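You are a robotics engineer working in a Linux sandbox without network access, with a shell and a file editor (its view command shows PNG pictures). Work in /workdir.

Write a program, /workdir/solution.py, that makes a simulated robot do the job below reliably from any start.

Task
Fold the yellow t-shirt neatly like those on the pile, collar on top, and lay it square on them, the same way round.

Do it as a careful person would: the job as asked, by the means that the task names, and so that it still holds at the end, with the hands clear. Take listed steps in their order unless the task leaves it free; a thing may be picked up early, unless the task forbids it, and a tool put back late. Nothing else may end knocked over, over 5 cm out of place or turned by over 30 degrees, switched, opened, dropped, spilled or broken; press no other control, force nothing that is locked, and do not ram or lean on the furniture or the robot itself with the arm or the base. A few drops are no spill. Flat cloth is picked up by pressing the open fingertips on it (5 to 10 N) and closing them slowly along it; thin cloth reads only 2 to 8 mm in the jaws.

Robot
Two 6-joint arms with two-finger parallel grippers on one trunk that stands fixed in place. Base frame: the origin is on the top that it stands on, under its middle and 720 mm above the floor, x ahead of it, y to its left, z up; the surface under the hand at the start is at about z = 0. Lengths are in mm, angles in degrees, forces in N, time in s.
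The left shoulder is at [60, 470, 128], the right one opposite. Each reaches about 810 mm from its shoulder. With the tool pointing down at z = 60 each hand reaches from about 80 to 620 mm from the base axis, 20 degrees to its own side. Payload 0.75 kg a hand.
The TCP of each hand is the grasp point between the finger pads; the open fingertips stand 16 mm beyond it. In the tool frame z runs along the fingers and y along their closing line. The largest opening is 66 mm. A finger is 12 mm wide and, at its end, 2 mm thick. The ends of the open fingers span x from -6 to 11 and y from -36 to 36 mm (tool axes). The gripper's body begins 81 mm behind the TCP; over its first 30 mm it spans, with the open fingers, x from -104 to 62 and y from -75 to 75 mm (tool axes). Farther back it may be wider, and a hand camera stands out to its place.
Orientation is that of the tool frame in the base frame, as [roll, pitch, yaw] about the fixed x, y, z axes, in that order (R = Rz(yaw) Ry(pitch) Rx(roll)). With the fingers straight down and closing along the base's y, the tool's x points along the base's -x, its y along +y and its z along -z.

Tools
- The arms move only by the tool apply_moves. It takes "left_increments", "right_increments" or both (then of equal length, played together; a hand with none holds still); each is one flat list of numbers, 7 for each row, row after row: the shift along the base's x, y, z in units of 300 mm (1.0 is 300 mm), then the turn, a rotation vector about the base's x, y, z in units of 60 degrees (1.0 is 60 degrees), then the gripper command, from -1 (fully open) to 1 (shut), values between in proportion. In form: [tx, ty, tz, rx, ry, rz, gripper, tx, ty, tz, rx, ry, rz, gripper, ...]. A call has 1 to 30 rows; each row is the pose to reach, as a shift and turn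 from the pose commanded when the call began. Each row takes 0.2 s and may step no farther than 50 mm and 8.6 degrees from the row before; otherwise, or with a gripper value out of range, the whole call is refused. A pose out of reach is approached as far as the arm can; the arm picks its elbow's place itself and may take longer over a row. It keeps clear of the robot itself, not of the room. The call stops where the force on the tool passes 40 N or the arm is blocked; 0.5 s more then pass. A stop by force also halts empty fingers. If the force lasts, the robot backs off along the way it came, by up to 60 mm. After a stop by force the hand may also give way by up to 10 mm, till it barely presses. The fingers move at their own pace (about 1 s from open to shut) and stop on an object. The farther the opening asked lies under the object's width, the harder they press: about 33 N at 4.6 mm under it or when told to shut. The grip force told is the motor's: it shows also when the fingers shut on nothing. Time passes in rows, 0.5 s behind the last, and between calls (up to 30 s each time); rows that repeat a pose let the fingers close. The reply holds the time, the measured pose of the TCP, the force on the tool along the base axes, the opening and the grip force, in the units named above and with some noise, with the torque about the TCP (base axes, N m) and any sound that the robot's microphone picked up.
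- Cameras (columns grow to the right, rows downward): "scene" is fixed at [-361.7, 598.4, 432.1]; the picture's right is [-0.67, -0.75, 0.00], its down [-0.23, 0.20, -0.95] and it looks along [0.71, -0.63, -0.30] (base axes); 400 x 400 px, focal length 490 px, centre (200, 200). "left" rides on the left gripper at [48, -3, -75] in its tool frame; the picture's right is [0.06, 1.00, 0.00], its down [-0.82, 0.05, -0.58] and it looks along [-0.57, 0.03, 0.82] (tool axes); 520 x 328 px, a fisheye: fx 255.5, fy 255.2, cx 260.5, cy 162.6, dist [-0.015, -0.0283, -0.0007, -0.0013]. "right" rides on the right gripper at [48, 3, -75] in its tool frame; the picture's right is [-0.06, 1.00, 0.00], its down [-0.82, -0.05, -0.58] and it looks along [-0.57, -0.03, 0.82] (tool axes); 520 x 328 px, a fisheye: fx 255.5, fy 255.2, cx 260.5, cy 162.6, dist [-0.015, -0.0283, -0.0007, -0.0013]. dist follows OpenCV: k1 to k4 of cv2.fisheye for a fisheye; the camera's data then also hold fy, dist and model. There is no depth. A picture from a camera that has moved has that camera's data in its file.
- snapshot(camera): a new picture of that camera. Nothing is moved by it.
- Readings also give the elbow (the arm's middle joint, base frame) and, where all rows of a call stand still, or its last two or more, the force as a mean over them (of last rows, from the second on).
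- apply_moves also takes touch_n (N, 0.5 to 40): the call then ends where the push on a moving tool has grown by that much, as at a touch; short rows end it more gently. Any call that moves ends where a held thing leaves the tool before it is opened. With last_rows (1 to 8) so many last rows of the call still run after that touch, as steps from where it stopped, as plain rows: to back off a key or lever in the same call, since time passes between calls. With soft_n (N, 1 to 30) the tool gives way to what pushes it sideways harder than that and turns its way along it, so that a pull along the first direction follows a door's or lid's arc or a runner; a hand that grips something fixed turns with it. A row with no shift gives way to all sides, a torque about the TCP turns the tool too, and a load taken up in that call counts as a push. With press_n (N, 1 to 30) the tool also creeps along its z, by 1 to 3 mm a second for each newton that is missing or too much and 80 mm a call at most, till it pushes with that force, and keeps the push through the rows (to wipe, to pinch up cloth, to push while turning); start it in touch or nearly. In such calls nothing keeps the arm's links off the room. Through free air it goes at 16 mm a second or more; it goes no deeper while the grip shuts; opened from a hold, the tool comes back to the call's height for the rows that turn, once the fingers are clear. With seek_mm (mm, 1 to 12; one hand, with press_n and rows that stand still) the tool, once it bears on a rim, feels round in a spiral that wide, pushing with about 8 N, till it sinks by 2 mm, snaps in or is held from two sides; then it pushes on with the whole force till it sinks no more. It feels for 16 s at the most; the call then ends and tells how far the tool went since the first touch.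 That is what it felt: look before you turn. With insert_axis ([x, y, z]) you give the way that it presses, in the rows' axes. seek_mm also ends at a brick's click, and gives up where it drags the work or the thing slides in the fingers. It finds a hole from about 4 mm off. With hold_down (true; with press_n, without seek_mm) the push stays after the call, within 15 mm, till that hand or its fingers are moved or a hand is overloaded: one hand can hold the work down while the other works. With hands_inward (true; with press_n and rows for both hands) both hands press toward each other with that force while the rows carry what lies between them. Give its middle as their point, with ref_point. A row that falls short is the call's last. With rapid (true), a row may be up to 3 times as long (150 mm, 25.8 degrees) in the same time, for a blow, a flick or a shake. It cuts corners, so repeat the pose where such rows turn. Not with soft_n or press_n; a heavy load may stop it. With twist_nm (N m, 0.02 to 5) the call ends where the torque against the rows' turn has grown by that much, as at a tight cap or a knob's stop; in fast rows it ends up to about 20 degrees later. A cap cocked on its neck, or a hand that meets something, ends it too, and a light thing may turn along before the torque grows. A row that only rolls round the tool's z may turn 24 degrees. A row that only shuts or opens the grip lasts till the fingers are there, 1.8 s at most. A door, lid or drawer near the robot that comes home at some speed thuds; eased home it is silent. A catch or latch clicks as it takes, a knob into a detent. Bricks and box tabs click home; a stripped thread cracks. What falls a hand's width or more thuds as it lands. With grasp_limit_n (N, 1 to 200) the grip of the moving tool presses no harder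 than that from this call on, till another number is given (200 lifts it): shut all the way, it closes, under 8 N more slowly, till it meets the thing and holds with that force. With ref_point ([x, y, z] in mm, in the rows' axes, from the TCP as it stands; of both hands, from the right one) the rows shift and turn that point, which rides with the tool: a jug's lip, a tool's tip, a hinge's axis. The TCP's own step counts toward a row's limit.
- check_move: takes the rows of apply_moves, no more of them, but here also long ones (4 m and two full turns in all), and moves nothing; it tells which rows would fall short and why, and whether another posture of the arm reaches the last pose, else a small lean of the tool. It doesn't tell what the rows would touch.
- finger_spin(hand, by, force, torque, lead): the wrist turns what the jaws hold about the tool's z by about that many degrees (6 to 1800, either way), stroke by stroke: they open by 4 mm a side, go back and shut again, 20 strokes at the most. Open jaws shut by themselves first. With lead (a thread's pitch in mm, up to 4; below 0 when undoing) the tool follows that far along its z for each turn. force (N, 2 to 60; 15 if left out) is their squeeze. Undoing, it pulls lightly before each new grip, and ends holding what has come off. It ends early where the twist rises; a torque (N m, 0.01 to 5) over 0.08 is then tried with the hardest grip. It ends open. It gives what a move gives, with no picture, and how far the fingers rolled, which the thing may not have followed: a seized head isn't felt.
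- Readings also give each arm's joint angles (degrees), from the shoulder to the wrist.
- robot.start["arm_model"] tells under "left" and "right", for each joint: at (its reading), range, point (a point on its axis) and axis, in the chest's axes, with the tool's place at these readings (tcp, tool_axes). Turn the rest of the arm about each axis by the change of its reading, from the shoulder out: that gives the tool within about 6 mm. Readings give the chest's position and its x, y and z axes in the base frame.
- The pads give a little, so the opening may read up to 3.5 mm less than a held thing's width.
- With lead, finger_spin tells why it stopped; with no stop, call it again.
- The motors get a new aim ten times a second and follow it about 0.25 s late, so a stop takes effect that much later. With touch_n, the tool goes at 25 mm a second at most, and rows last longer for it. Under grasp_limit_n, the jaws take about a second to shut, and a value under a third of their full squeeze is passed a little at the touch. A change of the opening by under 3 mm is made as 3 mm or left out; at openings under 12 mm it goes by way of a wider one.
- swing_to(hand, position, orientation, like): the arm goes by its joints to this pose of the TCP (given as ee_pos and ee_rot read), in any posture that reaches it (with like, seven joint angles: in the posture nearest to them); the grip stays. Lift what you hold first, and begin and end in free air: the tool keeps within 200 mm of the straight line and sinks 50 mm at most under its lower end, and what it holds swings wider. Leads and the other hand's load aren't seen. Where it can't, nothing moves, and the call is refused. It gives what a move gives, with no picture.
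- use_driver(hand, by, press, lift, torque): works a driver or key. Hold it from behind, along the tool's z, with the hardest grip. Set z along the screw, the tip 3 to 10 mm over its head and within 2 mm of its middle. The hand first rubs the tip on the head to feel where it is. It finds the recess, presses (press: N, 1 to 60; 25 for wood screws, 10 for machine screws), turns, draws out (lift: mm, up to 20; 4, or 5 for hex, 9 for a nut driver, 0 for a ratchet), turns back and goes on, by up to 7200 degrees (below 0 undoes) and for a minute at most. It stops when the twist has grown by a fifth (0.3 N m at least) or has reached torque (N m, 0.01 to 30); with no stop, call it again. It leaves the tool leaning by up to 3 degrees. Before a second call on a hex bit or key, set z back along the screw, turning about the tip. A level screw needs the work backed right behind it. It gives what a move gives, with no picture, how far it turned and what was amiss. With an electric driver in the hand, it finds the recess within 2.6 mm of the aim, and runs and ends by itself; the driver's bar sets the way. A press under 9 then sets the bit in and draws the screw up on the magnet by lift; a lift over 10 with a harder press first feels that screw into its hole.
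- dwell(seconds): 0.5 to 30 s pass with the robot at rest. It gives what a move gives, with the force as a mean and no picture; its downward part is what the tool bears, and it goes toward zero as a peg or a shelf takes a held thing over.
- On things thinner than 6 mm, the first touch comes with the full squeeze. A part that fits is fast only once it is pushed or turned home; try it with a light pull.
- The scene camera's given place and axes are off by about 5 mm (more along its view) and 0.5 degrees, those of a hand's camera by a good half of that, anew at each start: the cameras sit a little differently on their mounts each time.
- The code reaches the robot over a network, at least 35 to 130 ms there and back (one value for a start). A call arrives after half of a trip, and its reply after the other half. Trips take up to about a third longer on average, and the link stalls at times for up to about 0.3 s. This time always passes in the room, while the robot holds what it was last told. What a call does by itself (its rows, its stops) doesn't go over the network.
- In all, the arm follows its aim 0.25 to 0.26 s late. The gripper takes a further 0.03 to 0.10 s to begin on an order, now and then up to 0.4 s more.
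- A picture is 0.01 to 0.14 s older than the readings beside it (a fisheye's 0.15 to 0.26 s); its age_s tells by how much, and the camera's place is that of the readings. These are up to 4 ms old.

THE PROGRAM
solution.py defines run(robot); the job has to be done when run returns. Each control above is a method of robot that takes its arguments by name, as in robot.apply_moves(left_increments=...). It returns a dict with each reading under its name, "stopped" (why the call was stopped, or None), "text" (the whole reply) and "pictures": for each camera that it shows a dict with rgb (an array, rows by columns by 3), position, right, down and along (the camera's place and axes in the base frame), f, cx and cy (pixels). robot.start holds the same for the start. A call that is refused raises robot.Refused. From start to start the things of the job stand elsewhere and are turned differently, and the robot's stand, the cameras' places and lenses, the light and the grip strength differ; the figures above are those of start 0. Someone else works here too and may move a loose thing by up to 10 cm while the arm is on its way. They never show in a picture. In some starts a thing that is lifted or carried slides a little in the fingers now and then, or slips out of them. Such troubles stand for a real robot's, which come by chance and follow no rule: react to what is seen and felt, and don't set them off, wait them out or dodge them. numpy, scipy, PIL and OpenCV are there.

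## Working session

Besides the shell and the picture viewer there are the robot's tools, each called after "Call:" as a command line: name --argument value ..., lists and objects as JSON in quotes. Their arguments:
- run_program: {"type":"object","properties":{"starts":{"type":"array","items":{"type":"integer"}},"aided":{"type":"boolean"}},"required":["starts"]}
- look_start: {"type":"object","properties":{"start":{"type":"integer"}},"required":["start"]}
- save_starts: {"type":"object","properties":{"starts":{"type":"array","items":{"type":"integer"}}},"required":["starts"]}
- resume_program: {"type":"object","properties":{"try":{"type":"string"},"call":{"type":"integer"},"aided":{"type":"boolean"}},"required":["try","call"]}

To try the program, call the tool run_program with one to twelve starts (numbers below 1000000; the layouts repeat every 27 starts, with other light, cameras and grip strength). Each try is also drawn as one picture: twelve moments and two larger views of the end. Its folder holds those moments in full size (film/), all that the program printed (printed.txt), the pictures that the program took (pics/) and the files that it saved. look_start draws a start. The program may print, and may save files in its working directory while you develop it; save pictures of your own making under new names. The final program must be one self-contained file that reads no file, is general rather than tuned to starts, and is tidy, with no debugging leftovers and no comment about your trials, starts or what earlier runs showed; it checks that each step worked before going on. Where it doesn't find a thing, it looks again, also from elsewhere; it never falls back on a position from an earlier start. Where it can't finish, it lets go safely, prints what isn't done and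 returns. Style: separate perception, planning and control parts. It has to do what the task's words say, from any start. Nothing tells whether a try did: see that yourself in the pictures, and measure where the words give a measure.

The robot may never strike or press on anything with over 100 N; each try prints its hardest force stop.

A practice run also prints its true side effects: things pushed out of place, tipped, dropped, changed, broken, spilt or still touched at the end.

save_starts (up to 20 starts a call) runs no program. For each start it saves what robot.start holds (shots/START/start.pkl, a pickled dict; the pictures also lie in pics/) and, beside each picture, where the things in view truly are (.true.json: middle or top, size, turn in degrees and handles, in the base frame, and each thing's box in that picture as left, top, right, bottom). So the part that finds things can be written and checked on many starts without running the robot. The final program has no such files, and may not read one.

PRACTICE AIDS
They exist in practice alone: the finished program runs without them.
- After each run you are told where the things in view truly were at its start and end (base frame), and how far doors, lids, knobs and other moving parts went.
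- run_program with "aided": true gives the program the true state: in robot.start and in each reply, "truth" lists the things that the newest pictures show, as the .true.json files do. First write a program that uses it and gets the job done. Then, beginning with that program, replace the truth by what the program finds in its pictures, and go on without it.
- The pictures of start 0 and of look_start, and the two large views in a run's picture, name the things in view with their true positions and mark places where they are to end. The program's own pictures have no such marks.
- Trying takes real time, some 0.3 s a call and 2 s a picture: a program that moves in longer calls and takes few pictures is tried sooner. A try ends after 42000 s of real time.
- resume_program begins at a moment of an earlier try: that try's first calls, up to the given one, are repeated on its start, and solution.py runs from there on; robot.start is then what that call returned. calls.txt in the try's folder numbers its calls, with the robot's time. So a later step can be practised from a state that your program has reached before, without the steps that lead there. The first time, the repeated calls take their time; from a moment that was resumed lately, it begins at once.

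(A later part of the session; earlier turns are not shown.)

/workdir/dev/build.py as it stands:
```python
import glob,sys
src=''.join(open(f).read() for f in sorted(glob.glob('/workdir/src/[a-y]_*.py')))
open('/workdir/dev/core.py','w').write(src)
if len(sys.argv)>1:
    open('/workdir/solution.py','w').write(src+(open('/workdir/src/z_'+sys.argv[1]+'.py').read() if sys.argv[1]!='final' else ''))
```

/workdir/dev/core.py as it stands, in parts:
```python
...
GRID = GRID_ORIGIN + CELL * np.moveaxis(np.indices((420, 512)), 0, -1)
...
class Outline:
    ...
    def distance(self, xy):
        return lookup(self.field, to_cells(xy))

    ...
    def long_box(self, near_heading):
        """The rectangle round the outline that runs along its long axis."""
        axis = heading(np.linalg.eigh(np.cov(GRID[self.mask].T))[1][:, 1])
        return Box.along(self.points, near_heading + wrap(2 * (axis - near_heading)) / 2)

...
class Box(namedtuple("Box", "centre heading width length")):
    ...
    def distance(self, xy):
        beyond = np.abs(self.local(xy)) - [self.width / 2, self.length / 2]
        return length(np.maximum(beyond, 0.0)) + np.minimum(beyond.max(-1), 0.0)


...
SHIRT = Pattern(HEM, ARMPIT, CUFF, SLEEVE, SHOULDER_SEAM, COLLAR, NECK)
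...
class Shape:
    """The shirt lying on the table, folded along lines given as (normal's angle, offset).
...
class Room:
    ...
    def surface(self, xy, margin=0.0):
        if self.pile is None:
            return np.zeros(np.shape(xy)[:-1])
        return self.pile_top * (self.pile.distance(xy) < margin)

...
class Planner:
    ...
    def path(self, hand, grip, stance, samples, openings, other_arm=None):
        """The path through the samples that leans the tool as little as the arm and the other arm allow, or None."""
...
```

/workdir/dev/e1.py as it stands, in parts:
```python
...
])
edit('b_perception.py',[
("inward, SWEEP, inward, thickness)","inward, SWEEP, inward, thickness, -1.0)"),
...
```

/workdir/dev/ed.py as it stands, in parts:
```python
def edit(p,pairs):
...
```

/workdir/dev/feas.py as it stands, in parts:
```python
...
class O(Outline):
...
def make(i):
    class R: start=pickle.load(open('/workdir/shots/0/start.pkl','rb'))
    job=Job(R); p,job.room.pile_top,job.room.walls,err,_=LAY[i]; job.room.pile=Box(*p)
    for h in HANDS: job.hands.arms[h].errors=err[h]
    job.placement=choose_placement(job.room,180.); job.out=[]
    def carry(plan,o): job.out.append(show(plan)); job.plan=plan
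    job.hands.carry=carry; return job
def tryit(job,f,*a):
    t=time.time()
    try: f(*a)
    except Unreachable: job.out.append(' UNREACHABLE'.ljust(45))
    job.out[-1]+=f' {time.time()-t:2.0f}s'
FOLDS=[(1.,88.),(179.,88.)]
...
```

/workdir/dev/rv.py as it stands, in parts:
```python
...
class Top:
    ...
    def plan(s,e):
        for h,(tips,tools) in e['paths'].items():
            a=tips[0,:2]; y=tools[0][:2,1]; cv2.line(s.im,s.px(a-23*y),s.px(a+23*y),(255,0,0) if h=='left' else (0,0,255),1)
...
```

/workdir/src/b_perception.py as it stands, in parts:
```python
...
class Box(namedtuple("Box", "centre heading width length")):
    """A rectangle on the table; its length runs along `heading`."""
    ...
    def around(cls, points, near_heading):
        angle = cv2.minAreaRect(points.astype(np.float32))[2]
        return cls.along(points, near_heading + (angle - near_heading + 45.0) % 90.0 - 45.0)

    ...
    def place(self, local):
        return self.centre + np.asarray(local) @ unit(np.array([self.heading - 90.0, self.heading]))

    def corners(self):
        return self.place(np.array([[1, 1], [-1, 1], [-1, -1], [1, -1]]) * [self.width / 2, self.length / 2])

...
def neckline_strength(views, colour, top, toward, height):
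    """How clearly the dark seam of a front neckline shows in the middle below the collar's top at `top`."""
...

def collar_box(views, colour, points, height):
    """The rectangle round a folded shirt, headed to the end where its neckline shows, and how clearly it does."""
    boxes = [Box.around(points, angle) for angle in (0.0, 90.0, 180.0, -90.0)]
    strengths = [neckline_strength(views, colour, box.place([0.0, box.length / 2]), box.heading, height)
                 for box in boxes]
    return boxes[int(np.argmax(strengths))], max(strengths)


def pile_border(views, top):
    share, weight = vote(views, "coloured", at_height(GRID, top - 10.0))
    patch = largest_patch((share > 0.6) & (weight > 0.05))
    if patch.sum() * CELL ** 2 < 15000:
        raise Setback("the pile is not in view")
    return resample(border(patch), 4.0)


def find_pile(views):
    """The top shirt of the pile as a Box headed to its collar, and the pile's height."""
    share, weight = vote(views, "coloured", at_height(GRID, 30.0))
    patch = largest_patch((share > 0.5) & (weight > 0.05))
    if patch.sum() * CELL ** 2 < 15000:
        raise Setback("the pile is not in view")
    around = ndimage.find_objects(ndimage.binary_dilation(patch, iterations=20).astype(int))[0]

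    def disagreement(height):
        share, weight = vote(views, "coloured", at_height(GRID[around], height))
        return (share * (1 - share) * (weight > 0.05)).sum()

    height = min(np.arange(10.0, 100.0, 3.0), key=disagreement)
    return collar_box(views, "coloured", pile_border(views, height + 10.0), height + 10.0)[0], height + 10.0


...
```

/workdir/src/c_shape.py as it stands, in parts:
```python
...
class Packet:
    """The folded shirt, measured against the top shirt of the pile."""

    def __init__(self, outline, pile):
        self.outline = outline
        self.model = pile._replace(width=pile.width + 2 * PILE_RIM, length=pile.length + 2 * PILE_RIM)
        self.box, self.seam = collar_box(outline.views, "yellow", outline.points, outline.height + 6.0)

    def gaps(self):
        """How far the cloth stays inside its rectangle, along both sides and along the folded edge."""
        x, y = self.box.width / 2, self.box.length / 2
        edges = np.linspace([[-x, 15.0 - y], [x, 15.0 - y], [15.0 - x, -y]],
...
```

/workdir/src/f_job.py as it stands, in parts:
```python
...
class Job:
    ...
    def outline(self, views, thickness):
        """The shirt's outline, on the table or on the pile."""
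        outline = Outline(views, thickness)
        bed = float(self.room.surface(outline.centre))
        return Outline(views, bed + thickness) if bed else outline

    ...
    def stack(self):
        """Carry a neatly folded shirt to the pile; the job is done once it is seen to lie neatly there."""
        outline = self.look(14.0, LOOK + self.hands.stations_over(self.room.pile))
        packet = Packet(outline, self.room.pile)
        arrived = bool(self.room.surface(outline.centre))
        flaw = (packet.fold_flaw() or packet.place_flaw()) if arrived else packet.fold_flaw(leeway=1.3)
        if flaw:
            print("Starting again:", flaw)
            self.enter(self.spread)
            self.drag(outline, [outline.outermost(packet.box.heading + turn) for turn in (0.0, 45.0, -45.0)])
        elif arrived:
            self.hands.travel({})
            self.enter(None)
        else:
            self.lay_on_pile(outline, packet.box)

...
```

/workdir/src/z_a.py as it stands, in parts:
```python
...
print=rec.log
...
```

```bash
cd /workdir; cat src/e_control.py src/z_a.py; cat dev/dry.py dev/sim.py
```

```text
# ---------------------------------------------------------------------------
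# Control
# ---------------------------------------------------------------------------

# Camera stations of both hands: fingertips, outward lean, spin.
LOOK = [(((420, 200, 370), 25, 160), ((420, -150, 350), 28, 160)),
        (((220, 190, 300), 15, 150), ((170, -200, 310), 15, 150)),
        (((440, 100, 360), 35, 125), ((440, -120, 370), 35, 125))]
LOOK_AGAIN = [(((330, 120, 360), 25, 160), ((330, -150, 350), 25, 160)),
              (((400, 200, 280), 0, 90), ((400, -170, 280), 0, 90)),
              (((80, 150, 220), 25, 160), ((80, -150, 230), 25, 160)),
              (((-60, 250, 220), 0, 125), ((-60, -250, 230), 0, 125))]
SURVEY = [(((420, 130, 180), 35, 90), ((420, -150, 180), 35, 90)),
          (((400, 200, 200), 0, 0), ((400, -170, 200), 0, 0)),
          (((410, 190, 250), 10, -80), ((410, -170, 250), 10, -80))]

ROW_SHIFT, ROW_TURN, CALL_ROWS = 46.0, 8.0, 30
HOLDING_WIDTH = 0.6


def tcp(links):
    return links.tip - TCP_TO_TIP * links.tool[..., 2]


def subdivided(rows, parts):
    steps = np.arange((len(rows) - 1) * parts + 1) / parts
    return np.stack([np.interp(steps, np.arange(len(rows)), column) for column in rows.T], -1)


class Hands:
    """Moves both arms along joint paths, pinches and releases, and takes pictures."""

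    def __init__(self, robot, room):
        self.robot, self.room, self.reading = robot, room, robot.start
        self.arms = {hand: Arm(hand) for hand in HANDS}
        self.planner = Planner(self.arms, room)
        self.aims = {hand: self.joints(hand) for hand in HANDS}
        self.openings = dict.fromkeys(HANDS, FULL_OPENING)
        self.adrift = set(HANDS)
        self.fingers = {}

    def joints(self, hand):
        mirror = -SIDE[hand]
        return np.delete(self.reading[hand + "_joint angles"], 2) * [mirror, 1, 1, mirror, 1, mirror]

    def tip(self, hand):
        return self.arms[hand].links(self.joints(hand)).tip

    def holding(self, hand):
        return self.reading[hand + "_grip_width"] > HOLDING_WIDTH

    def play(self, rows):
        """Send rows of joint angles, in as many calls as they need."""
        while len(next(iter(rows.values()))):
            increments = {}
            for hand, joints in rows.items():
                origin, links = forward(hand, self.aims[hand]), forward(hand, joints[:CALL_ROWS])
                grip = np.full(len(links.tip), 1.0 - 2.0 * self.openings[hand] / FULL_OPENING)
                increments[hand] = np.c_[(tcp(links) - tcp(origin)) / 300.0,
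                                         rotation_between(origin.tool, links.tool) / 60.0, grip]
            turned = np.max([length(values[:, 3:6]) for values in increments.values()], 0) * 60.0
            count = np.argmax(np.r_[turned, 180.0] > 170.0)
            self.reading = self.robot.apply_moves(**{hand + "_increments": values[:count].ravel().tolist()
                                                     for hand, values in increments.items()})
            if self.reading["stopped"] or "out of reach" in self.reading["text"]:
                self.aims.update({hand: self.joints(hand) for hand in rows})
                self.adrift.update(rows)
                raise Setback(self.reading["stopped"] or "a hand fell short of its path")
            self.aims.update({hand: joints[count - 1] for hand, joints in rows.items()})
            rows = {hand: joints[count:] for hand, joints in rows.items()}

    def follow(self, paths, paces=ROW_SHIFT, wait_before=0, wait_after=0):
        """Go from the present aims along joint paths of equal length."""
        paths = {hand: subdivided(np.vstack([self.aims[hand], joints]), 4) for hand, joints in paths.items()}
        paces, needs = np.repeat(paces, 4) if np.ndim(paces) else paces, []
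        for hand, joints in paths.items():
            links = forward(hand, joints)
            needs += [length(np.diff(tcp(links), axis=0)) / np.minimum(paces, ROW_SHIFT),
                      length(rotation_between(links.tool[:-1], links.tool[1:])) / ROW_TURN]
        clock = np.r_[0.0, np.cumsum(np.max(needs, 0) + 1e-6)]
        ticks = np.linspace(0.0, clock[-1], int(np.ceil(clock[-1])) + 1)[1:]
        ticks = np.r_[[0.0] * wait_before, ticks, [clock[-1]] * wait_after]
        self.play({hand: np.stack([np.interp(ticks, clock, column) for column in joints.T], -1)
                   for hand, joints in paths.items()})

    def travel(self, goals, descents=None):
        """Go through free air with open hands and come to rest; a hand without a goal is parked."""
        goals = {hand: goals[hand] if hand in goals else self.planner.parked(hand) for hand in HANDS}
        ends = {**goals, **(descents or {})}
        self.openings = dict.fromkeys(HANDS, FULL_OPENING)
        self.follow({hand: np.vstack([joints, np.linspace(goals[hand], ends[hand], 5)])
                     for hand, joints in self.planner.route(self.aims, goals).items()}, wait_after=3)

    def bend_elbows(self):
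        """Get a stretched arm to bend the usual way: with the wrist at its limit it cannot bend the other."""
        for hand in HANDS:
            joints = self.aims[hand].copy()
            if joints[2] < 20.0:
                joints[2], joints[4] = max(joints[2], 11.2), 126.0
                self.follow({hand: np.linspace(joints, joints + [0, -15, 30, 0, 0, 0], 10)}, 20.0)

    def anchor(self):
        """Tell the robot the aims outright, where its own may have come to differ from them."""
        for hand in sorted(self.adrift):
            links = forward(hand, self.aims[hand])
            angles = Rotation.from_matrix(links.tool).as_euler("xyz", degrees=True)
            self.reading = self.robot.swing_to(hand=hand, position=tcp(links).tolist(), orientation=angles.tolist(),
                                               like=list(self.reading[hand + "_joint angles"]))
        self.adrift.clear()

    def view(self, hand):
        return View(self.arms[hand], self.robot.snapshot(camera=hand)["pictures"][hand], self.joints(hand))

    def views(self, stations):
        views = []
        for station in stations:
            self.travel({hand: self.arms[hand].joints(*view_pose(hand, *pose)) for hand, pose in zip(HANDS, station)})
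            views += [self.view(hand) for hand in HANDS]
        for view in views:
            self.fingers[view.arm.hand] = self.fingers.get(view.arm.hand, True) & ~view.open
        self.anchor()
        return views

    def stations_over(self, pile):
        """Camera stations from which the right hand sees the pile from above."""
        poses = [((*pile.centre + shift, 330), 0, spin) for shift, spin in [((80, 0), 90), ((-80, 60), 160)]]
        return [(LOOK[1][0], pose) for pose in poses if self.planner.feasible("right", *view_pose("right", *pose))]

    def press_depth(self, hand, point):
        """How far to aim under the cloth for a push of some 8 N: the arm is softer the farther it reaches.

        On the pile the fingers stay above the other shirts.
        """
        if self.room.surface(point[:2], PILE_MARGIN):
            return -10.0
        return np.clip(length(point[:2] - SHOULDER[hand][:2]) / 100.0, 2.5, 7.0)

    def pinch(self, plan, outline):
        """Look closely, press the open fingertips on the cloth and shut them. Returns the corrections."""
        grips = plan.grips
        poses = {hand: (at_height(grips[hand].point, path.tips[0, 2]), path.tools[0])
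                 for hand, path in plan.paths.items()}
        hovers = {hand: self.arms[hand].joints(tip + HOVER * UP, tool) for hand, (tip, tool) in poses.items()}
        self.travel({hand: joints - [0, 8, 0, 0, 0, 0] for hand, joints in hovers.items()}, hovers)
        shifts, lags, goals, depths = {}, {}, {}, {}
        for hand, (tip, _) in poses.items():
            shifts[hand] = at_height(outline.shift_in(self.view(hand), self.fingers[hand], grips[hand]), 0.0)
            lags[hand], depths[hand] = self.tip(hand) - (tip + HOVER * UP), self.press_depth(hand, tip)
            goals[hand] = tip + shifts[hand] - lags[hand] - depths[hand] * UP
        self.openings.update({hand: grip.opening for hand, grip in grips.items()})
        heights, paces = np.array([25.0, 12.0, 0.0]), np.array([25.0, 13.0, 12.0])
        for _ in range(5):
            self.follow({hand: self.arms[hand].joints(goals[hand] + heights[:, None] * UP, tool)
                         for hand, (_, tool) in poses.items()}, paces)
            held_up = {hand: (self.tip(hand) - goals[hand] - lags[hand])[2] for hand in poses}
            if all(held_up[hand] > 0.55 * depths[hand] for hand in poses):
                break
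            for hand in poses:
                goals[hand] = goals[hand] - (depths[hand] - held_up[hand]) * UP
            heights, paces = np.zeros(1), 12.0
        self.openings.update(dict.fromkeys(poses, 0.0))
        shares = np.array([[0.35], [0.7], [1.0]])[-3 if any(grip.sweep for grip in grips.values()) else -1:]
        self.play({hand: self.arms[hand].joints(goals[hand] + shares * (plan.paths[hand].tips[0] - tip), tool)
                   for hand, (tip, tool) in poses.items()})
        if len(shares) > 1:
            self.play({hand: self.aims[hand][None] for hand in poses})
        if not all(self.holding(hand) for hand in poses):
            raise Setback("the fingers caught no cloth")
        return shifts

    def carry(self, plan, outline):
        """Pinch the cloth, take it along the planned paths, and let go before their last leg."""
        shifts = self.pinch(plan, outline)
        paths = {hand: leading(hand, self.arms[hand].joints(path.tips + shifts[hand], path.tools))
                 for hand, path in plan.paths.items()}
        for first, last in zip(plan.rests, plan.rests[1:]):
            releasing = last == plan.rests[-1]
            if releasing:
                self.openings.update(dict.fromkeys(paths, plan.opening))
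            self.follow({hand: joints[first + 1:last + 1] for hand, joints in paths.items()},
                        plan.paces[first:last], wait_before=int(releasing))
            if not releasing and not all(self.holding(hand) for hand in paths):
                raise Setback("the cloth slipped out of the fingers")

    def upright(self, hand, height):
        """Joint angles that put the hand at a height over its spot, as upright as it can stand there."""
        links = self.arms[hand].links(self.aims[hand])
        tip = at_height(links.tip[:2], height + self.room.surface(links.tip[:2], 40.0))
        toward = outward(hand, tip)
        tools = tool_axes(toward - self.aims[hand][5], np.arange(0.0, 101.0, 5.0)[:, None] * unit(toward))
        usable = self.planner.feasible(hand, tip, tools)
        return self.arms[hand].joints(tip, tools[usable.argmax()]) if usable.any() else self.aims[hand]

    def let_go(self):
        """Put down whatever the hands hold and lift them clear, as far as they can move."""
        shut = [hand for hand in HANDS if self.openings[hand] == 0.0]
        high = [hand for hand in shut if self.holding(hand) and self.tip(hand)[2] > 90.0]
        if high:
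            with contextlib.suppress(Setback, self.robot.Refused):
                self.follow({hand: np.linspace(self.aims[hand], self.upright(hand, 70.0), 20) for hand in high})
        self.openings.update(dict.fromkeys(shut, PINCH_OPENING))
        rises = {hand: np.linspace(np.zeros(6), [0.0, 8.0 * (self.tip(hand)[2] < 150.0), 0.0, 0.0, 0.0, 0.0], 5)
                 for hand in HANDS}
        with contextlib.suppress(Setback, self.robot.Refused):
            self.follow({hand: self.aims[hand] - rises[hand] for hand in HANDS}, wait_before=1)

import sys,os; sys.path.insert(0,'/workdir/dev')
import rec,time,traceback,pickle
print=rec.log
PB=[np.roll([1,1,0,1,1,1,0,0,0,1,0],i) for i in range(11)]+[np.zeros(11,int)]
DESIGN=dict(zip([1,2,4,8,10,11,13,14,15,16,21,22],PB))
MOVES=16
class Dev(Job):
    moves=0; rounds=0; force=True
    def setup(self,layout=None):
        if layout is None:
            L=pickle.load(open('/workdir/dev/layouts.pkl','rb')); p=self.room.pile; layout=min(L,key=lambda i:length(L[i][0][0]-p.centre)+abs(L[i][0][1]-p.heading))
        r=DESIGN.get(layout,PB[0])^(self.rounds%2)
        self.HEM_COMB,self.OPENING,self.TAPER,self.COMB=(0.,25.)[r[0]],(52.,60.)[r[1]],(1.4,2.1)[r[2]],(8.,18.)[r[3]]; self.layout=layout
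        print('VARIANT',layout,self.HEM_COMB,self.OPENING,self.TAPER,self.COMB)
    def survey(self):
        Job.survey(self); print('pile',np.r_[self.room.pile.centre,self.room.pile[1:]],self.room.pile_top,'placement',self.placement.frame[:2]); self.setup()
    def enter(self,stage):
        if stage==self.spread and self.stage==self.stack: self.rounds+=1; self.setup(self.layout)
        Job.enter(self,stage)
    def look(self,*a):
        before=self.room.pile; o=Job.look(self,*a); p=self.room.pile
        print('  pile','unseen' if p is before else np.r_[p.centre-before.centre,p.heading-before.heading])
        rec.dump(dict(kind='look',n=self.hands.robot.n,height=o.height,nviews=len(o.views),play=[v.play for v in o.views],errors={h:a.errors for h,a in self.hands.arms.items()},points=o.points,truth=self.hands.robot.Y,pile=tuple(self.room.pile),top=self.room.pile_top,walls=self.room.walls,shape=self.shapes and (tuple(self.shapes[-1].frame),self.shapes[-1].folds)))
        return o
    def fold_side(self,outline,frame,fold,*a):
        s=self.shapes[0]; print(' fold',np.round(fold,1),[int(x) for x in a],'shape',frame.centre,round(frame.heading,1),np.ravel(s.folds),round(s.misfit(outline),1)); Job.fold_side(self,outline,frame,fold,*a)
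    def fold_half(self,o,b):
        print(' strip',np.r_[b.centre,b[1:]]); Job.fold_half(self,o,b)
    def attempt(self,*a):
        if self.moves>=MOVES: raise StopIteration
        r=Job.attempt(self,*a); self.moves+=1; return r
_ff,_pf=Packet.fold_flaw,Packet.place_flaw
def ff(self,leeway=1.):
    b,m,g=self.box,self.model,self.gaps(); f=_ff(self,leeway)
    print(' packet' if leeway>1 else 'ON PILE',np.r_[b.centre,b.heading] if leeway>1 else np.r_[m.local(b.centre),wrap(b.heading-m.heading)],f'{b.width:.0f}x{b.length:.0f} f{self.outline.area/b.width/b.length:.2f} g{np.median(g,0).max():.0f}/{g.max():.0f} s{100*self.seam:.1f}',f); return f
def pf(self):
    f=_pf(self); print('PLACE',f or 'OK'); job=JOB[0]
    if not f and job.force and job.rounds==0: job.hands.robot.snapshot(camera='scene'); return 'forced'
    return f
Packet.fold_flaw,Packet.place_flaw=ff,pf
def traced(name):
    f=getattr(Dev,name)
    def g(self,*a,**k):
        print('STEP',name,'call',self.hands.robot.n,'real',round(time.time()-self.hands.robot.t0)); self.hands.robot.tag=name; return f(self,*a,**k)
    setattr(Dev,name,g)
for name in('drag','lay_by_hem','lay_by_ends','fold_side','fold_half','lay_on_pile'): traced(name)
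_carry=Hands.carry
def carry(self,plan,outline):
    rec.dump(dict(kind='plan',n=self.robot.n,tag=self.robot.tag,paths={h:tuple(p) for h,p in plan.paths.items()},rests=plan.rests,grips={h:tuple(c) for h,c in plan.grips.items()})); return _carry(self,plan,outline)
Hands.carry=carry
_shift=Outline.shift_in
def shift_in(self,*a):
    s=_shift(self,*a); print('  shift',s); return s
Outline.shift_in=shift_in
JOB=[None]
def script(job,R):
    JOB[0]=job
    for _ in range(MOVES+8):
        try: job.step()
        except StopIteration: return print('CUT')
        if job.stage is None: return print('DONE')
def run(robot):
    R=rec.Rec(robot)
    try: script(Dev(R),R)
    except Exception: print(traceback.format_exc())
from sim import *
from t1 import mosaic,px
import traceback,rec,os,builtins
rec.log=builtins.print; rec.dump=lambda x:None
os.makedirs('/workdir/locks',exist_ok=True)
exec(open('/workdir/src/z_a.py').read(),core.__dict__)
core.print=lambda *a:None if a[0] in('STEP','  shift') else builtins.print(*a)
def dry(i,noise=(8,8,2),pics=None):
    R=Sim(i); rng=np.random.default_rng(i); R.n=0; R.t0=time.time(); R.Y=None; R.tag=''
    job=core.Dev(R); carry=job.hands.carry; T=[time.time()]
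    def c(plan,outline):
        cpu=time.time()-T[0]; t0,a0=R.t,R.awake; carry(plan,outline); n=R.tag; d=''
        for h,p in plan.paths.items():
            q=job.hands.arms[h].joints(*p); ln=np.degrees(np.arccos(np.clip(-p.tools[:,2,2],-1,1))); sk=wrap(2*(heading(p.tools[0][:,1])-plan.grips[h].closing))/2
            d+=f' {h[0]} {plan.grips[h].point.round()} skew {sk:.0f} lean {ln[0]:.0f}/{ln.max():.0f}/{ln[plan.rests[-2]]:.0f} top {p.tips[:,2].max():.0f}'
        print(i,n,f'cpu {cpu:.1f} sim {R.t-t0:.1f} awake {R.awake-a0:.1f}',d)
        if pics is not None:
            im=mosaic(outline.views,3)
            for h,p in plan.paths.items():
                col=(255,0,0) if h=='left' else (0,0,255)
                cv2.polylines(im,[np.array([px(x[:2]) for x in p.tips])],False,col)
                for r in plan.rests[:-1]:
                    a=p.tips[r,:2]; y=p.tools[r][:2,1]; x=p.tools[r][:2,0]; cv2.line(im,px(a-23*y),px(a+23*y),(255,255,255),2); cv2.line(im,px(a),px(a+25*x),(0,0,0))
            pics.append(im[30:,60:-60])
        if n=='drag':
            a=plan.paths['left'].tips[-1,:2]; tw=heading(a-[260,-10])
            R.poly=[Box(a,tw,0,0).place(np.array([[0,14],[25,-20],[60,-200],[30,-440],[-50,-430],[-130,-330],[-70,-200],[-25,-20]])*[-1,1])]
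        elif n=='lay_by_ends':
            a,b=[plan.paths[h].tips[-1,:2] for h in HANDS]
            R.set_shape(Shape((a+b)/2-[108,0]+rng.normal(size=2)*noise[:2],rng.normal()*noise[2],[(90,100)]))
        elif n=='lay_by_hem':
            p=job.placement; R.shape=Shape(p.frame.centre+rng.normal(size=2)*noise[:2],p.frame.heading+rng.normal()*noise[2]); R.set_shape(R.shape)
        elif n=='fold_side':
            R.shape=R.shape.folded_along([(-2.,86.),(182.,86.)][len(R.shape.folds)]); R.set_shape(R.shape)
        elif n=='fold_half':
            f=R.shape.frame; R.set_shape(Shape(f.place([0,95]),f.heading,R.shape.folds+[(90.,-10.)]))
        elif n=='lay_on_pile':
            b=R.pile; R.poly=[b.place(np.array([[1,1],[1,-1],[-1,-1],[-1,1]])*[b.width/2,b.length/2])]; R.z=R.top+14; R.neck=b
        T[0]=time.time()
    job.hands.carry=c
    core.script(job,R)
    print(i,'total sim',round(R.t),'awake',round(R.awake))
    return R,job
if __name__=='__main__':
    pics=[]
    for i in sys.argv[1:]: dry(int(i),pics=pics)
    save(tile(pics[:9],3),'a')
"""rendering stand-in for dry runs: perfect kinematics, paper-like shirt set by the harness"""
import sys,pickle,json,time,copy; sys.path.insert(0,'/workdir/dev')
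from core import *
import core
from cam import rays,tile,save
np.set_printoptions(precision=1,suppress=True,linewidth=200)
def full(h,q):
    s=-SIDE[h]; q=q*[s,1,1,s,1,s]; return list(np.insert(q,2,0.))
class Sim:
    class Refused(Exception): pass
    def __init__(s,i):
        s.start=pickle.load(open(f'/workdir/shots/{i}/start.pkl','rb'))
        arms,V,s.pile,s.top,s.walls=pickle.load(open(f'/tmp/cal_{i}.pkl','rb'))
        s.mount={v.arm.hand:v for v in V[:2]}
        s.poly=[Outline(V,3.).points]; s.z=3.; s.neck=None
        rng=np.random.default_rng(i); s.tex=blur(rng.normal(size=(700,900)),2.); s.tex/=s.tex.std()
        s.q={h:np.delete(s.start[h+'_joint angles'],2)*[-SIDE[h],1,1,-SIDE[h],1,-SIDE[h]] for h in HANDS}
        s.cmd={h:(tcp(forward(h,s.q[h])),forward(h,s.q[h]).tool) for h in HANDS}; s.w={h:66. for h in HANDS}; s.t=0; s.arm={h:Arm(h) for h in HANDS}
        s.room=Room(); s.room.walls=(s.walls[0][5:-5],s.walls[1][5:-5]); s.room.pile,s.room.pile_top=s.pile,s.top
        s.trace=[]; s.awake=0
        uv=np.moveaxis(np.mgrid[0:328,0:520],0,-1)[...,::-1]
        s.rays={h:rays({**v.picture,'right':[1,0,0],'down':[0,1,0],'along':[0,0,1]},uv) for h,v in s.mount.items()}
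        s.fing={h:np.all([~v.open for v in V if v.arm.hand==h],0) for h in HANDS}
    def reply(s):
        r={'stopped':None,'text':'','time_s':round(s.t,1),'pictures':{}}
        for h in HANDS: r[h+'_joint angles']=full(h,s.q[h]); r[h+'_grip_width']=s.w[h]; r[h+'_wrist_force']=[0,0,0]; r[h+'_ee_pos']=list(tcp(forward(h,s.q[h])))
        return r
    def apply_moves(s,**a):
        M={h:np.array(a[h+'_increments']).reshape(-1,7) for h in HANDS if h+'_increments' in a}
        n=len(next(iter(M.values()))); assert 1<=n<=30 and all(len(m)==n for m in M.values()); o=dict(s.cmd)
        worst=99; mg=99
        for k in range(n):
            for h,m in M.items():
                p=o[h][0]+m[k,:3]*300; R=rotation(m[k,3:6]*60)@o[h][1]
                assert length(p-s.cmd[h][0])<50 and length(rotation_between(s.cmd[h][1],R))<8.6,(length(p-s.cmd[h][0]),length(rotation_between(s.cmd[h][1],R)))
                assert -1<=m[k,6]<=1
                s.cmd[h]=(p,R); tip=p+16*R[:,2]; tip[2]=max(tip[2],s.room.surface(tip[:2])-1)
                s.q[h]=inverse(h,tip,R); w=33*(1-m[k,6]); s.w[h]=max(w,4.)
                if s.t>3: mg=min(mg,joint_margin(s.q[h]))
            B=[forward(h,s.q[h]) for h in HANDS]
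            worst=min(worst,gap_between(*B,max(s.w.values()))-28,*(s.room.clearance(b,s.w[h])+6 for h,b in zip(HANDS,B)))
            s.trace.append((s.t,{h:forward(h,s.q[h]) for h in HANDS},dict(s.w)))
        dt=.2*n+.6; s.t+=dt
        if min(s.w.values())<60: s.awake+=dt
        if worst<0 or mg<-3: print(f'   !! t={s.t:.1f} clearance {worst:.0f} margin {mg:.0f}')
        return s.reply()
    def swing_to(s,**a): s.t+=1; return s.reply()
    def snapshot(s,camera):
        if camera=='scene': return {'pictures':{}}
        v=s.mount[camera]; rd=forward(camera,s.q[camera]); tr=s.arm[camera].links(s.q[camera])
        pic={**v.picture,'position':rd.tip+rd.tool@v.mount_place}
        pic['right'],pic['down'],pic['along']=v.mount_axes@rd.tool.T
        P=tr.tip+tr.tool@v.mount_place; D=s.rays[camera]@(v.mount_axes@tr.tool.T); D[...,2]=np.minimum(D[...,2],-1e-3)
        at=lambda z:(P+D*((z-P[2])/D[...,2])[...,None])[...,:2]
        G=at(0); im=np.array([110,150,120.])*(1+.03*lookup(s.tex,(G+[400,900])/2))[...,None]
        im[(s.room.wall_distance(G[::4,::4])<0).repeat(4,0).repeat(4,1)]=200
        def neck(B,G,top):
            L=B.local(G); return (np.abs(L[...,0])<50)&(np.abs(L[...,1]-top+62-42*np.abs(L[...,0]/58)**2.6)<2.5)
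        G=at(s.top-10); im[s.pile.distance(G)<0]=[200,90,80]; G=at(s.top); im[neck(s.pile,G,s.pile.length/2)]=[150,65,60]
        m=np.zeros((420,512),np.uint8)
        for p in s.poly:
            cv2.fillPoly(m,[(to_cells(p)[:,::-1]*16).astype(np.int32)],1,shift=4) if p.dtype!=bool else np.copyto(m,1,where=p)
        G=at(s.z); im[lookup(m.astype(float),to_cells(G))>.5]=[215,165,50]
        if s.neck is not None: im[neck(s.neck,at(s.z+10),s.neck.length/2)]=[160,120,35]
        im[s.fing[camera]]=45
        pic['rgb']=np.clip(im+np.random.normal(0,1.5,im.shape),0,255).astype(np.uint8); s.t+=.1
        return {'pictures':{camera:pic}}
    def set_shape(s,shape): s.poly=[shape.distance(GRID,SHIRT)<0]; s.z=[3,6,10,16][len(shape.folds)]
```

```bash
cd /workdir; cat dev/ed.py; cat > /tmp/e.py <<'E'
import sys; sys.path.insert(0,'/workdir/dev')
from ed import edit
edit('c_shape.py',[
('''    """The folded shirt, measured against the top shirt of the pile."""

    def __init__(self, outline, pile):''','''    """The folded shirt with its collar about `toward` a heading, measured against the top shirt of the pile."""

    def __init__(self, outline, toward, pile):'''),
('''        self.box, self.seam = collar_box(outline.views, "yellow", outline.points, outline.height + 6.0)
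''','''        self.box = Box.around(outline.points, toward)
        self.seam = neckline_strength(outline.views, "yellow", self.box.collar_end(), self.box.heading,
                                      outline.height + 6.0)
''')])
edit('b_perception.py',[
('''    def corners(self):
        return self.place(np.array([[1, 1]''','''    def collar_end(self):
        return self.place([0.0, self.length / 2])

    def corners(self):
        return self.place(np.array([[1, 1]'''),
(('def collar_box(','def pile_border('),''),
('''    return collar_box(views, "coloured", pile_border(views, height + 10.0), height + 10.0)[0], height + 10.0
''','''    points = pile_border(views, top)
    boxes = [Box.around(points, angle) for angle in (0.0, 90.0, 180.0, -90.0)]
    return max(boxes, key=lambda box: neckline_strength(views, "coloured", box.collar_end(), box.heading, top)), top
'''),
('''    height = min(np.arange(10.0, 100.0, 3.0), key=disagreement)
''','''    top = min(np.arange(10.0, 100.0, 3.0), key=disagreement) + 10.0
''')])
edit('f_job.py',[
('''        packet = Packet(outline, self.room.pile)
        arrived = bool(self.room.surface(outline.centre))
''','''        arrived = bool(self.room.surface(outline.centre))
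        toward = self.room.pile.heading if arrived else self.shapes[0].frame.heading + 180.0
        packet = Packet(outline, toward, self.room.pile)
''')])
E
python3 /tmp/e.py; grep -n "collar_box" src/*.py; grep -n -A4 "^def pile_border" src/b_perception.py; grep -n -B6 "^def pile_border" src/b_perception.py; cat /tmp/k6.py; cat dev/feas.py; cat dev/feas2.py
```

```text
def edit(p,pairs):
    p='/workdir/src/'+p; s=open(p).read()
    for a,b in pairs:
        if isinstance(a,tuple):
            i=s.index(a[0]); j=s.index(a[1],i) if a[1] else len(s); s=s[:i]+b+s[j:]
        else:
            assert a in s,a; s=s.replace(a,b)
    open(p,'w').write(s)
373:def pile_border(views, top):
374-    share, weight = vote(views, "coloured", at_height(GRID, top - 10.0))
375-    patch = largest_patch((share > 0.6) & (weight > 0.05))
376-    if patch.sum() * CELL ** 2 < 15000:
377-        raise Setback("the pile is not in view")
367-        np.arange(-18.0, 19.0, 2.0), np.arange(48.0, 83.0, 2.0), [35.0, 44.0], [15.0, 22.0, 29.0], [-5.0, 0.0, 5.0]))
368-    along = np.linspace(-1.0, 1.0, 41)
369-    seams = np.stack([middle + half_width * along, rise * np.abs(along) ** 2.3 + slant * along - depth], -1)
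370-    return np.percentile(-lookup(grain / total, (seams + [90.0, 120.0]) / 2.0), 35, axis=1).max()
371-
372-
373:def pile_border(views, top):
import sys,pickle,time; sys.path.insert(0,'/workdir/dev')
from rv import *
K=pickle.load(open('/tmp/packets.pkl','rb'))
for k in K:
    V=views(k); p=Box(*k['pile']); o=Outline(V,k['top']+14. if k['on'] else 14.); t=time.time(); P=Packet(o,p); b=P.box; g=P.gaps(); f=follow_pile(V[:6],p,k['top'])
    if o.area/b.width/b.length>.83: print(k['name'].ljust(7),f'{b.width:.0f}x{b.length:.0f} h{b.heading:4.0f} s{100*P.seam:.1f}',P.fold_flaw(1. if k['on'] else 1.3),k['on'] and P.place_flaw(),f and np.r_[f.centre-p.centre,f.heading-p.heading],round(time.time()-t,1))
import sys,pickle,time; sys.path.insert(0,'/workdir/dev')
from core import *
LAY=pickle.load(open('/workdir/dev/layouts.pkl','rb'))
class O(Outline):
    def __init__(s,mask): s.mask=mask; s.field=CELL*signed_distance(mask); s.points=resample(border(mask),4.); s.centre=GRID[mask].mean(0)
def show(plan):
    d=''
    for h,p in plan.paths.items():
        ln=np.degrees(np.arccos(np.clip(-p.tools[:,2,2],-1,1))); sk=wrap(2*(heading(p.tools[0][:,1])-plan.grips[h].closing))/2
        d+=f' {h[0]} sk{sk:3.0f} lean {ln[0]:2.0f}/{ln[plan.rests[1]]:2.0f}/{ln[plan.rests[-2]]:2.0f}'
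    return d
def make(i):
    class R: start=pickle.load(open('/workdir/shots/0/start.pkl','rb'))
    job=Job(R); p,job.room.pile_top,job.room.walls,err,_=LAY[i]; job.room.pile=Box(*p)
    for h in HANDS: job.hands.arms[h].errors=err[h]
    job.placement=choose_placement(job.room,180.); job.out=[]
    def carry(plan,o): job.out.append(show(plan)); job.plan=plan
    job.hands.carry=carry; return job
def tryit(job,f,*a):
    t=time.time()
    try: f(*a)
    except Unreachable: job.out.append(' UNREACHABLE'.ljust(45))
    job.out[-1]+=f' {time.time()-t:2.0f}s'
FOLDS=[(1.,88.),(179.,88.)]
def chain(i,half=None,stack=None,shift=(0,-5)):
    job=make(i); f=job.placement.frame
    if half: job.HALF=half
    if stack: job.STACK=stack
    o=O(Shape(f.place(shift),f.heading,FOLDS).distance(GRID,SHIRT)<0); tryit(job,job.fold_half,o,o.long_box(f.heading))
    drawn=job.HALF[3]-SAG; g=Shape(f.place(np.add(shift,[0,drawn-8])),f.heading,FOLDS+[(90.,-6.)])
    o=O(g.distance(GRID,SHIRT)<0); tryit(job,job.lay_on_pile,o,Box.around(o.points,f.heading-180))
    return f'{i:2d}'+' |'.join(job.out)
if __name__=='__main__':
    from multiprocessing import Pool
    L=eval(sys.argv[1]); a=eval(sys.argv[2]) if len(sys.argv)>2 else ()
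    with Pool(2) as P:
        for s in P.starmap(chain,[(i,*a) for i in L]): print(s)
import sys; sys.path.insert(0,'/workdir/dev')
import core,rec,builtins
rec.log=builtins.print; rec.dump=lambda x:None
exec(open('/workdir/src/z_a.py').read(),core.__dict__)
core.print=lambda *a:None if a[0] in('STEP','  shift',' strip',' packet') else builtins.print(*a)
import feas; from feas import *
import types
def chain(i):
    feas.Job=core.Dev; job=make(i); job.hands.robot=types.SimpleNamespace(n=0,t0=0,tag=''); job.setup(i); f=job.placement.frame; shift=(0,-5)
    o=O(Shape(f.place(shift),f.heading,FOLDS).distance(GRID,SHIRT)<0); tryit(job,job.fold_half,o,o.long_box(f.heading))
    if 1:
        g=Shape(f.place(np.add(shift,[0,110])),f.heading,FOLDS+[(90.,-6.)])
        o=O(g.distance(GRID,SHIRT)<0); tryit(job,job.lay_on_pile,o,Box.around(o.points,f.heading-180))
    return f'{i:2d}'+' |'.join(job.out)
if __name__=='__main__':
    from multiprocessing import Pool
    with Pool(2) as P:
        for s in P.map(chain,eval(sys.argv[1]) if len(sys.argv)>1 else list(core.VARIANTS)): print(s)
```

```bash
cd /workdir; cat > dev/feas3.py <<'E'
import sys,pickle,time; sys.path.insert(0,'/workdir/dev')
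from feas import *
def chain(i,opening=60.):
    job=make(i); f=job.placement.frame; shift=(0,-5); job.OPENING=opening
    o=O(Shape(f.place(shift),f.heading,FOLDS).distance(GRID,SHIRT)<0); tryit(job,job.fold_half,o,o.long_box(f.heading))
    g=Shape(f.place(np.add(shift,[0,110])),f.heading,FOLDS+[(90.,-6.)])
    o=O(g.distance(GRID,SHIRT)<0); tryit(job,job.lay_on_pile,o,Box.around(o.points,f.heading-180))
    return f'{i:2d}'+' |'.join(job.out)+f' op {job.plan.grips["left"].opening:.0f}/{job.plan.opening:.0f}'
if __name__=='__main__':
    from multiprocessing import Pool
    with Pool(2) as P:
        for s in P.map(chain,eval(sys.argv[1])): print(s)
E
sed -i 's/R.set_shape(Shape(f.place(\[0,95\]),f.heading,R.shape.folds+\[(90.,-10.)\]))/g=Shape(f.place([0,95]),f.heading,R.shape.folds+[(90.,-10.)]); R.set_shape(g); R.neck=Box.around(GRID[R.poly[0]],f.heading+180)/' dev/dry.py
sed -i "s/R.set_shape(R.shape)\$/R.set_shape(R.shape); R.neck=None/" dev/dry.py
python3 dev/build.py; cd dev; (time python3 dry.py 6) 2>&1 | cut -c1-220 | tail -50; python3 feas3.py "[1,2,4,8,10,11,13,14,15,16,21,22]"
```

```text
6 fold_side cpu 1.6 sim 16.6 awake 8.0  l [128.  64.] skew 0 lean 0/0/0 top 90 r [ 350. -156.] skew 0 lean 0/0/0 top 67
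  pile [ 0.   0.3 -0. ]
 strip [376.4  90.3 120.3 184.  420.9]
   !! t=243.5 clearance 19 margin -4
6 fold_half cpu 1.6 sim 20.4 awake 11.6  l [351. 292.] skew 0 lean 3/23/11 top 205 r [213. 212.] skew -1 lean 42/48/35 top 205
  pile [0.1 0.3 0.1]
 packet [387.1  71.5 300.1] 183x217 f0.95 g3/6 s11.6 None
   !! t=282.3 clearance -0 margin 14
6 lay_on_pile cpu 3.9 sim 17.6 awake 9.4  l [468.  75.] skew -2 lean 29/29/9 top 208 r [348.  -1.] skew -1 lean 11/34/33 top 208
  pile unseen
ON PILE [-0.4 -0.3  0.1] 182x221 f1.00 g0/1 s13.1 None
PLACE OK
Starting again: forced
VARIANT 6 0.0 52.0 2.1 8.0
6 drag cpu 3.1 sim 20.9 awake 11.2  l [ 243. -152.] skew -20 lean 35/65/0 top 520
  pile [-0.1 -0.3 -0.1]
Setback: the shirt is not where it was expected
  pile [ 0.  -0.2 -0.1]
6 drag cpu 7.3 sim 16.9 awake 13.2  l [274.  42.] skew 0 lean 0/65/0 top 520
  pile [-0.1 -0.1  0.1]
Setback: the shirt is not where it was expected
  pile [-0.1  0.4  0.2]
6 drag cpu 7.5 sim 16.9 awake 13.2  l [274.  42.] skew 0 lean 0/65/0 top 520
  pile [ 0.1 -0.1 -0.2]
Setback: the shirt is not where it was expected
  pile [-0.1 -0.2  0.1]
6 drag cpu 7.5 sim 16.9 awake 13.2  l [274.  42.] skew 0 lean 0/65/0 top 520
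  pile [-0.1  0.3  0.2]
Setback: the shirt is not where it was expected
  pile [ 0.1 -0.3 -0.2]
6 drag cpu 7.3 sim 16.9 awake 13.2  l [274.  42.] skew 0 lean 0/65/0 top 520
  pile [0. 0. 0.]
Setback: the shirt is not where it was expected
  pile [0. 0. 0.]
6 drag cpu 7.3 sim 16.9 awake 13.2  l [274.  42.] skew 0 lean 0/65/0 top 520
  pile [ 0.  -0.1 -0. ]
Setback: the shirt is not where it was expected
  pile [ 0.   0.3 -0. ]
6 drag cpu 7.5 sim 16.9 awake 13.2  l [274.  42.] skew 0 lean 0/65/0 top 520
  pile [-0.1 -0.2  0.1]
Setback: the shirt is not where it was expected
  pile [-0.1  0.3  0.2]
6 drag cpu 7.3 sim 16.9 awake 13.2  l [274.  42.] skew 0 lean 0/65/0 top 520
  pile [ 0.1 -0.3 -0.2]
Setback: the shirt is not where it was expected
6 total sim 877 awake 180

real	1m55.964s
user	1m52.562s
sys	0m2.717s
 1 l sk  0 lean  3/ 3/16 r sk -1 lean 42/49/36  0s | l sk -3 lean 36/48/13 r sk  0 lean  9/ 7/34  2s op 60/46
 2 l sk  0 lean  3/ 3/18 r sk -1 lean 42/46/36  0s | l sk -2 lean 29/33/27 r sk -1 lean 16/10/16  2s op 60/46
 4 l sk  0 lean  3/ 3/15 r sk  9 lean 42/49/35  0s | l sk -3 lean 36/44/28 r sk  0 lean  9/ 2/13  2s op 60/46
 8 l sk  0 lean  3/ 3/15 r sk  9 lean 42/49/35  0s | l sk -3 lean 36/49/33 r sk  0 lean  9/ 5/10  2s op 60/46
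10 l sk  0 lean  3/ 3/16 r sk  9 lean 42/49/33  0s | l sk -3 lean 36/38/19 r sk  0 lean  9/ 4/27  2s op 60/46
11 l sk  0 lean  3/ 3/13 r sk -1 lean 42/49/36  0s | l sk -3 lean 36/48/19 r sk  0 lean  9/ 7/25  2s op 60/46
13 l sk  0 lean  3/ 3/15 r sk -1 lean 42/49/36  0s | l sk -3 lean 36/28/23 r sk  0 lean  9/17/23  2s op 60/46
14 l sk  0 lean  3/ 3/23 r sk 19 lean 42/39/18  0s | l sk -3 lean 36/46/18 r sk -1 lean 11/13/29  6s op 60/46
15 l sk  0 lean  3/ 3/20 r sk -1 lean 42/47/37  0s | l sk  0 lean  9/43/37 r sk  3 lean 36/ 1/ 6  2s op 60/46
16 l sk  0 lean  3/ 3/15 r sk -1 lean 42/49/36  0s | l sk -3 lean 36/39/13 r sk  0 lean  9/ 7/31  2s op 60/46
21 l sk  0 lean  3/ 3/18 r sk  9 lean 42/48/33  0s | l sk -2 lean 29/39/53 r sk -1 lean 16/ 9/ 8  6s op 60/46
22 l sk  0 lean  3/ 3/15 r sk -1 lean 42/49/38  0s | l sk -3 lean 36/38/48 r sk  0 lean  9/ 4/ 9  2s op 60/38
```

```bash
cd /workdir; sed -i "s/a=plan.paths\['left'\].tips\[-1,:2\]; tw=heading(a-\[260,-10\])/R.z=3.; R.neck=None; a=plan.paths['left'].tips[-1,:2]; tw=heading(a-[260,-10])/" dev/dry.py; cd dev; (python3 dry.py 6 > /tmp/d6.txt 2>&1 &  python3 dry.py 14 > /tmp/d14.txt 2>&1; wait); grep -v "^  pile" /tmp/d6.txt | cut -c1-170; grep -v "^  pile" /tmp/d14.txt | cut -c1-170
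```

```text
pile [ 136.9 -155.4   -1.5  179.6  218.2] 38.0 placement (array([376.,  84.]), np.float64(117.5))
VARIANT 6 25.0 60.0 1.4 18.0
6 drag cpu 35.2 sim 15.9 awake 12.2  l [ 92. 274.] skew 0 lean 0/65/0 top 520
6 lay_by_ends cpu 3.5 sim 16.8 awake 11.4  l [560. 347.] skew 0 lean 0/0/0 top 340 r [329.  -4.] skew 0 lean 0/20/17 top 340
6 lay_by_hem cpu 4.0 sim 20.0 awake 14.6  l [302. 293.] skew 0 lean 0/45/40 top 425 r [275.   2.] skew 0 lean 0/90/0 top 425
 fold [ 1.4 91.8] [1, 1] shape [374.7  92.1] 120.2 [] 0.7
6 fold_side cpu 1.7 sim 14.2 awake 8.6  l [523. 292.] skew -0 lean 0/0/0 top 90 r [602.  -9.] skew -10 lean 42/48/20 top 67
 fold [178.6  99. ] [1, 1] shape [375.2  92.3] 120.2 [-2.  84.6] 0.5
6 fold_side cpu 1.6 sim 16.6 awake 8.0  l [128.  64.] skew 0 lean 0/0/0 top 90 r [ 350. -156.] skew -0 lean 0/0/0 top 67
 strip [376.4  90.3 120.3 184.  420.9]
   !! t=246.7 clearance 15 margin -4
6 fold_half cpu 1.6 sim 20.4 awake 11.6  l [351. 293.] skew 0 lean 3/23/11 top 205 r [213. 212.] skew -1 lean 42/48/35 top 205
 packet [387.1  71.5 300.1] 183x217 f0.95 g3/6 s11.6 None
   !! t=285.5 clearance -0 margin 13
6 lay_on_pile cpu 3.7 sim 17.6 awake 9.4  l [468.  75.] skew -2 lean 29/29/9 top 208 r [348.  -1.] skew -1 lean 11/34/33 top 208
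ON PILE [-0.4 -0.3  0.1] 182x221 f1.00 g0/1 s13.1 None
PLACE OK
Starting again: forced
VARIANT 6 0.0 52.0 2.1 8.0
6 drag cpu 3.5 sim 20.9 awake 11.2  l [ 243. -152.] skew -20 lean 35/65/0 top 520
6 lay_by_ends cpu 3.6 sim 16.8 awake 11.4  l [560. 347.] skew 0 lean 0/0/0 top 340 r [329.  -4.] skew 0 lean 0/20/17 top 340
6 lay_by_hem cpu 3.4 sim 19.8 awake 14.4  l [284. 273.] skew 0 lean 0/40/35 top 425 r [287. -20.] skew -0 lean 0/90/0 top 425
 fold [ 2.1 91.8] [1, 1] shape [380.5  85.6] 115.3 [] 0.7
6 fold_side cpu 1.5 sim 13.8 awake 8.2  l [544. 273.] skew 0 lean 0/0/0 top 90 r [600. -34.] skew 0 lean 35/38/17 top 67
 fold [177.9  99.4] [1, 1] shape [381.1  85.8] 115.3 [-1.9 84.2] 0.6
6 fold_side cpu 1.5 sim 16.4 awake 8.0  l [132.  78.] skew 0 lean 0/0/0 top 90 r [ 335. -160.] skew -0 lean 0/0/0 top 67
 strip [381.9  82.9 115.4 183.6 421. ]
6 fold_half cpu 1.6 sim 20.2 awake 11.4  l [373. 287.] skew 0 lean 3/28/15 top 205 r [229. 220.] skew 9 lean 42/51/30 top 205
 packet [390.4  64.  295.4] 184x217 f0.95 g3/6 s11.5 None
6 lay_on_pile cpu 3.1 sim 17.4 awake 11.4  l [473.  63.] skew -2 lean 23/23/15 top 208 r [342.  -5.] skew -1 lean 12/25/24 top 208
ON PILE [-0.4 -0.3  0.1] 182x221 f1.00 g0/1 s13.2 None
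PLACE OK
DONE
6 total sim 560 awake 152
pile [  -3.2 -177.4   -8.6  179.3  219.9] 44.0 placement (array([304.,  12.]), np.float64(92.5))
VARIANT 14 25.0 60.0 1.4 8.0
14 drag cpu 42.9 sim 16.1 awake 12.2  l [ 35. 301.] skew 0 lean 14/65/0 top 520
14 lay_by_ends cpu 1.5 sim 18.6 awake 11.2  l [451. 418.] skew -0 lean 0/10/10 top 340 r [321.  14.] skew 0 lean 0/15/10 top 340
14 lay_by_hem cpu 2.0 sim 23.2 awake 15.4  l [203. 229.] skew 0 lean 0/55/50 top 425 r [186. -63.] skew 0 lean 0/95/0 top 425
 fold [ 1.4 91.7] [1, 1] shape [280.8   9.4] 94.9 [] 0.7
14 fold_side cpu 1.4 sim 13.4 awake 8.2  l [498. 129.] skew 10 lean 21/21/0 top 90 r [ 445. -179.] skew 0 lean 0/0/0 top 67
 fold [178.6  99.1] [1, 1] shape [281.1   9.3] 95.0 [-2.  84.2] 0.6
14 fold_side cpu 3.4 sim 13.4 awake 8.0  l [46. 89.] skew 0 lean 14/14/0 top 90 r [ 152. -205.] skew 0 lean 0/0/0 top 67
 strip [280.5   6.8  95.  184.2 421.4]
14 fold_half cpu 1.5 sim 30.0 awake 11.6  l [343. 201.] skew 0 lean 3/38/38 top 205 r [185. 187.] skew 19 lean 35/39/30 top 205
 packet [281.8 -14.2 275.7] 184x218 f0.94 g4/8 s11.3 None
   !! t=295.9 clearance -1 margin 19
14 lay_on_pile cpu 8.6 sim 18.8 awake 9.6  l [355. -42.] skew -2 lean 29/46/22 top 212 r [217. -62.] skew -1 lean 11/28/24 top 212
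   !! t=302.3 clearance -0 margin 12
ON PILE [0.1 0.1 0. ] 182x224 f1.00 g0/1 s12.5 None
PLACE OK
Starting again: forced
VARIANT 14 0.0 52.0 2.1 18.0
14 drag cpu 3.2 sim 21.3 awake 11.8  l [ 112. -123.] skew -10 lean 21/65/0 top 520
14 lay_by_ends cpu 1.5 sim 18.6 awake 11.2  l [451. 418.] skew -0 lean 0/10/10 top 340 r [321.  14.] skew 0 lean 0/15/10 top 340
14 lay_by_hem cpu 5.9 sim 22.2 awake 14.4  l [184. 223.] skew 0 lean 0/45/45 top 425 r [194. -68.] skew -0 lean 0/85/0 top 425
 fold [ 2.1 91.7] [1, 1] shape [297.2  33.4] 90.6 [] 0.7
14 fold_side cpu 1.5 sim 13.4 awake 8.2  l [523. 135.] skew 30 lean 35/35/0 top 90 r [ 446. -168.] skew 0 lean 0/0/0 top 67
 fold [177.9  99. ] [1, 1] shape [297.5  33.3] 90.7 [-2.  84.3] 0.7
14 fold_side cpu 1.5 sim 15.8 awake 8.0  l [ 69. 129.] skew 0 lean 0/0/0 top 90 r [ 153. -170.] skew -0 lean 0/0/0 top 67
 strip [296.   31.   90.7 182.7 421.7]
   !! t=502.0 clearance -2 margin -0
14 fold_half cpu 1.6 sim 31.0 awake 12.0  l [374. 219.] skew 0 lean 3/38/38 top 205 r [214. 218.] skew 39 lean 42/50/33 top 205
 packet [298.8   8.8 270. ] 182x218 f0.96 g4/8 s10.9 None
14 lay_on_pile cpu 8.9 sim 23.4 awake 11.8  l [372. -33.] skew -2 lean 23/45/20 top 214 r [224. -27.] skew -1 lean 17/24/20 top 214
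ON PILE [-0.   0.2  0.1] 182x224 f1.00 g0/1 s12.3 None
PLACE OK
DONE
14 total sim 567 awake 154
```

```bash
cd /workdir; python3 dev/build.py a; rm -rf src_028; cp -r src src_028; python3 -c "import ast;ast.parse(open('solution.py').read())"
```

```text
(no output)
```

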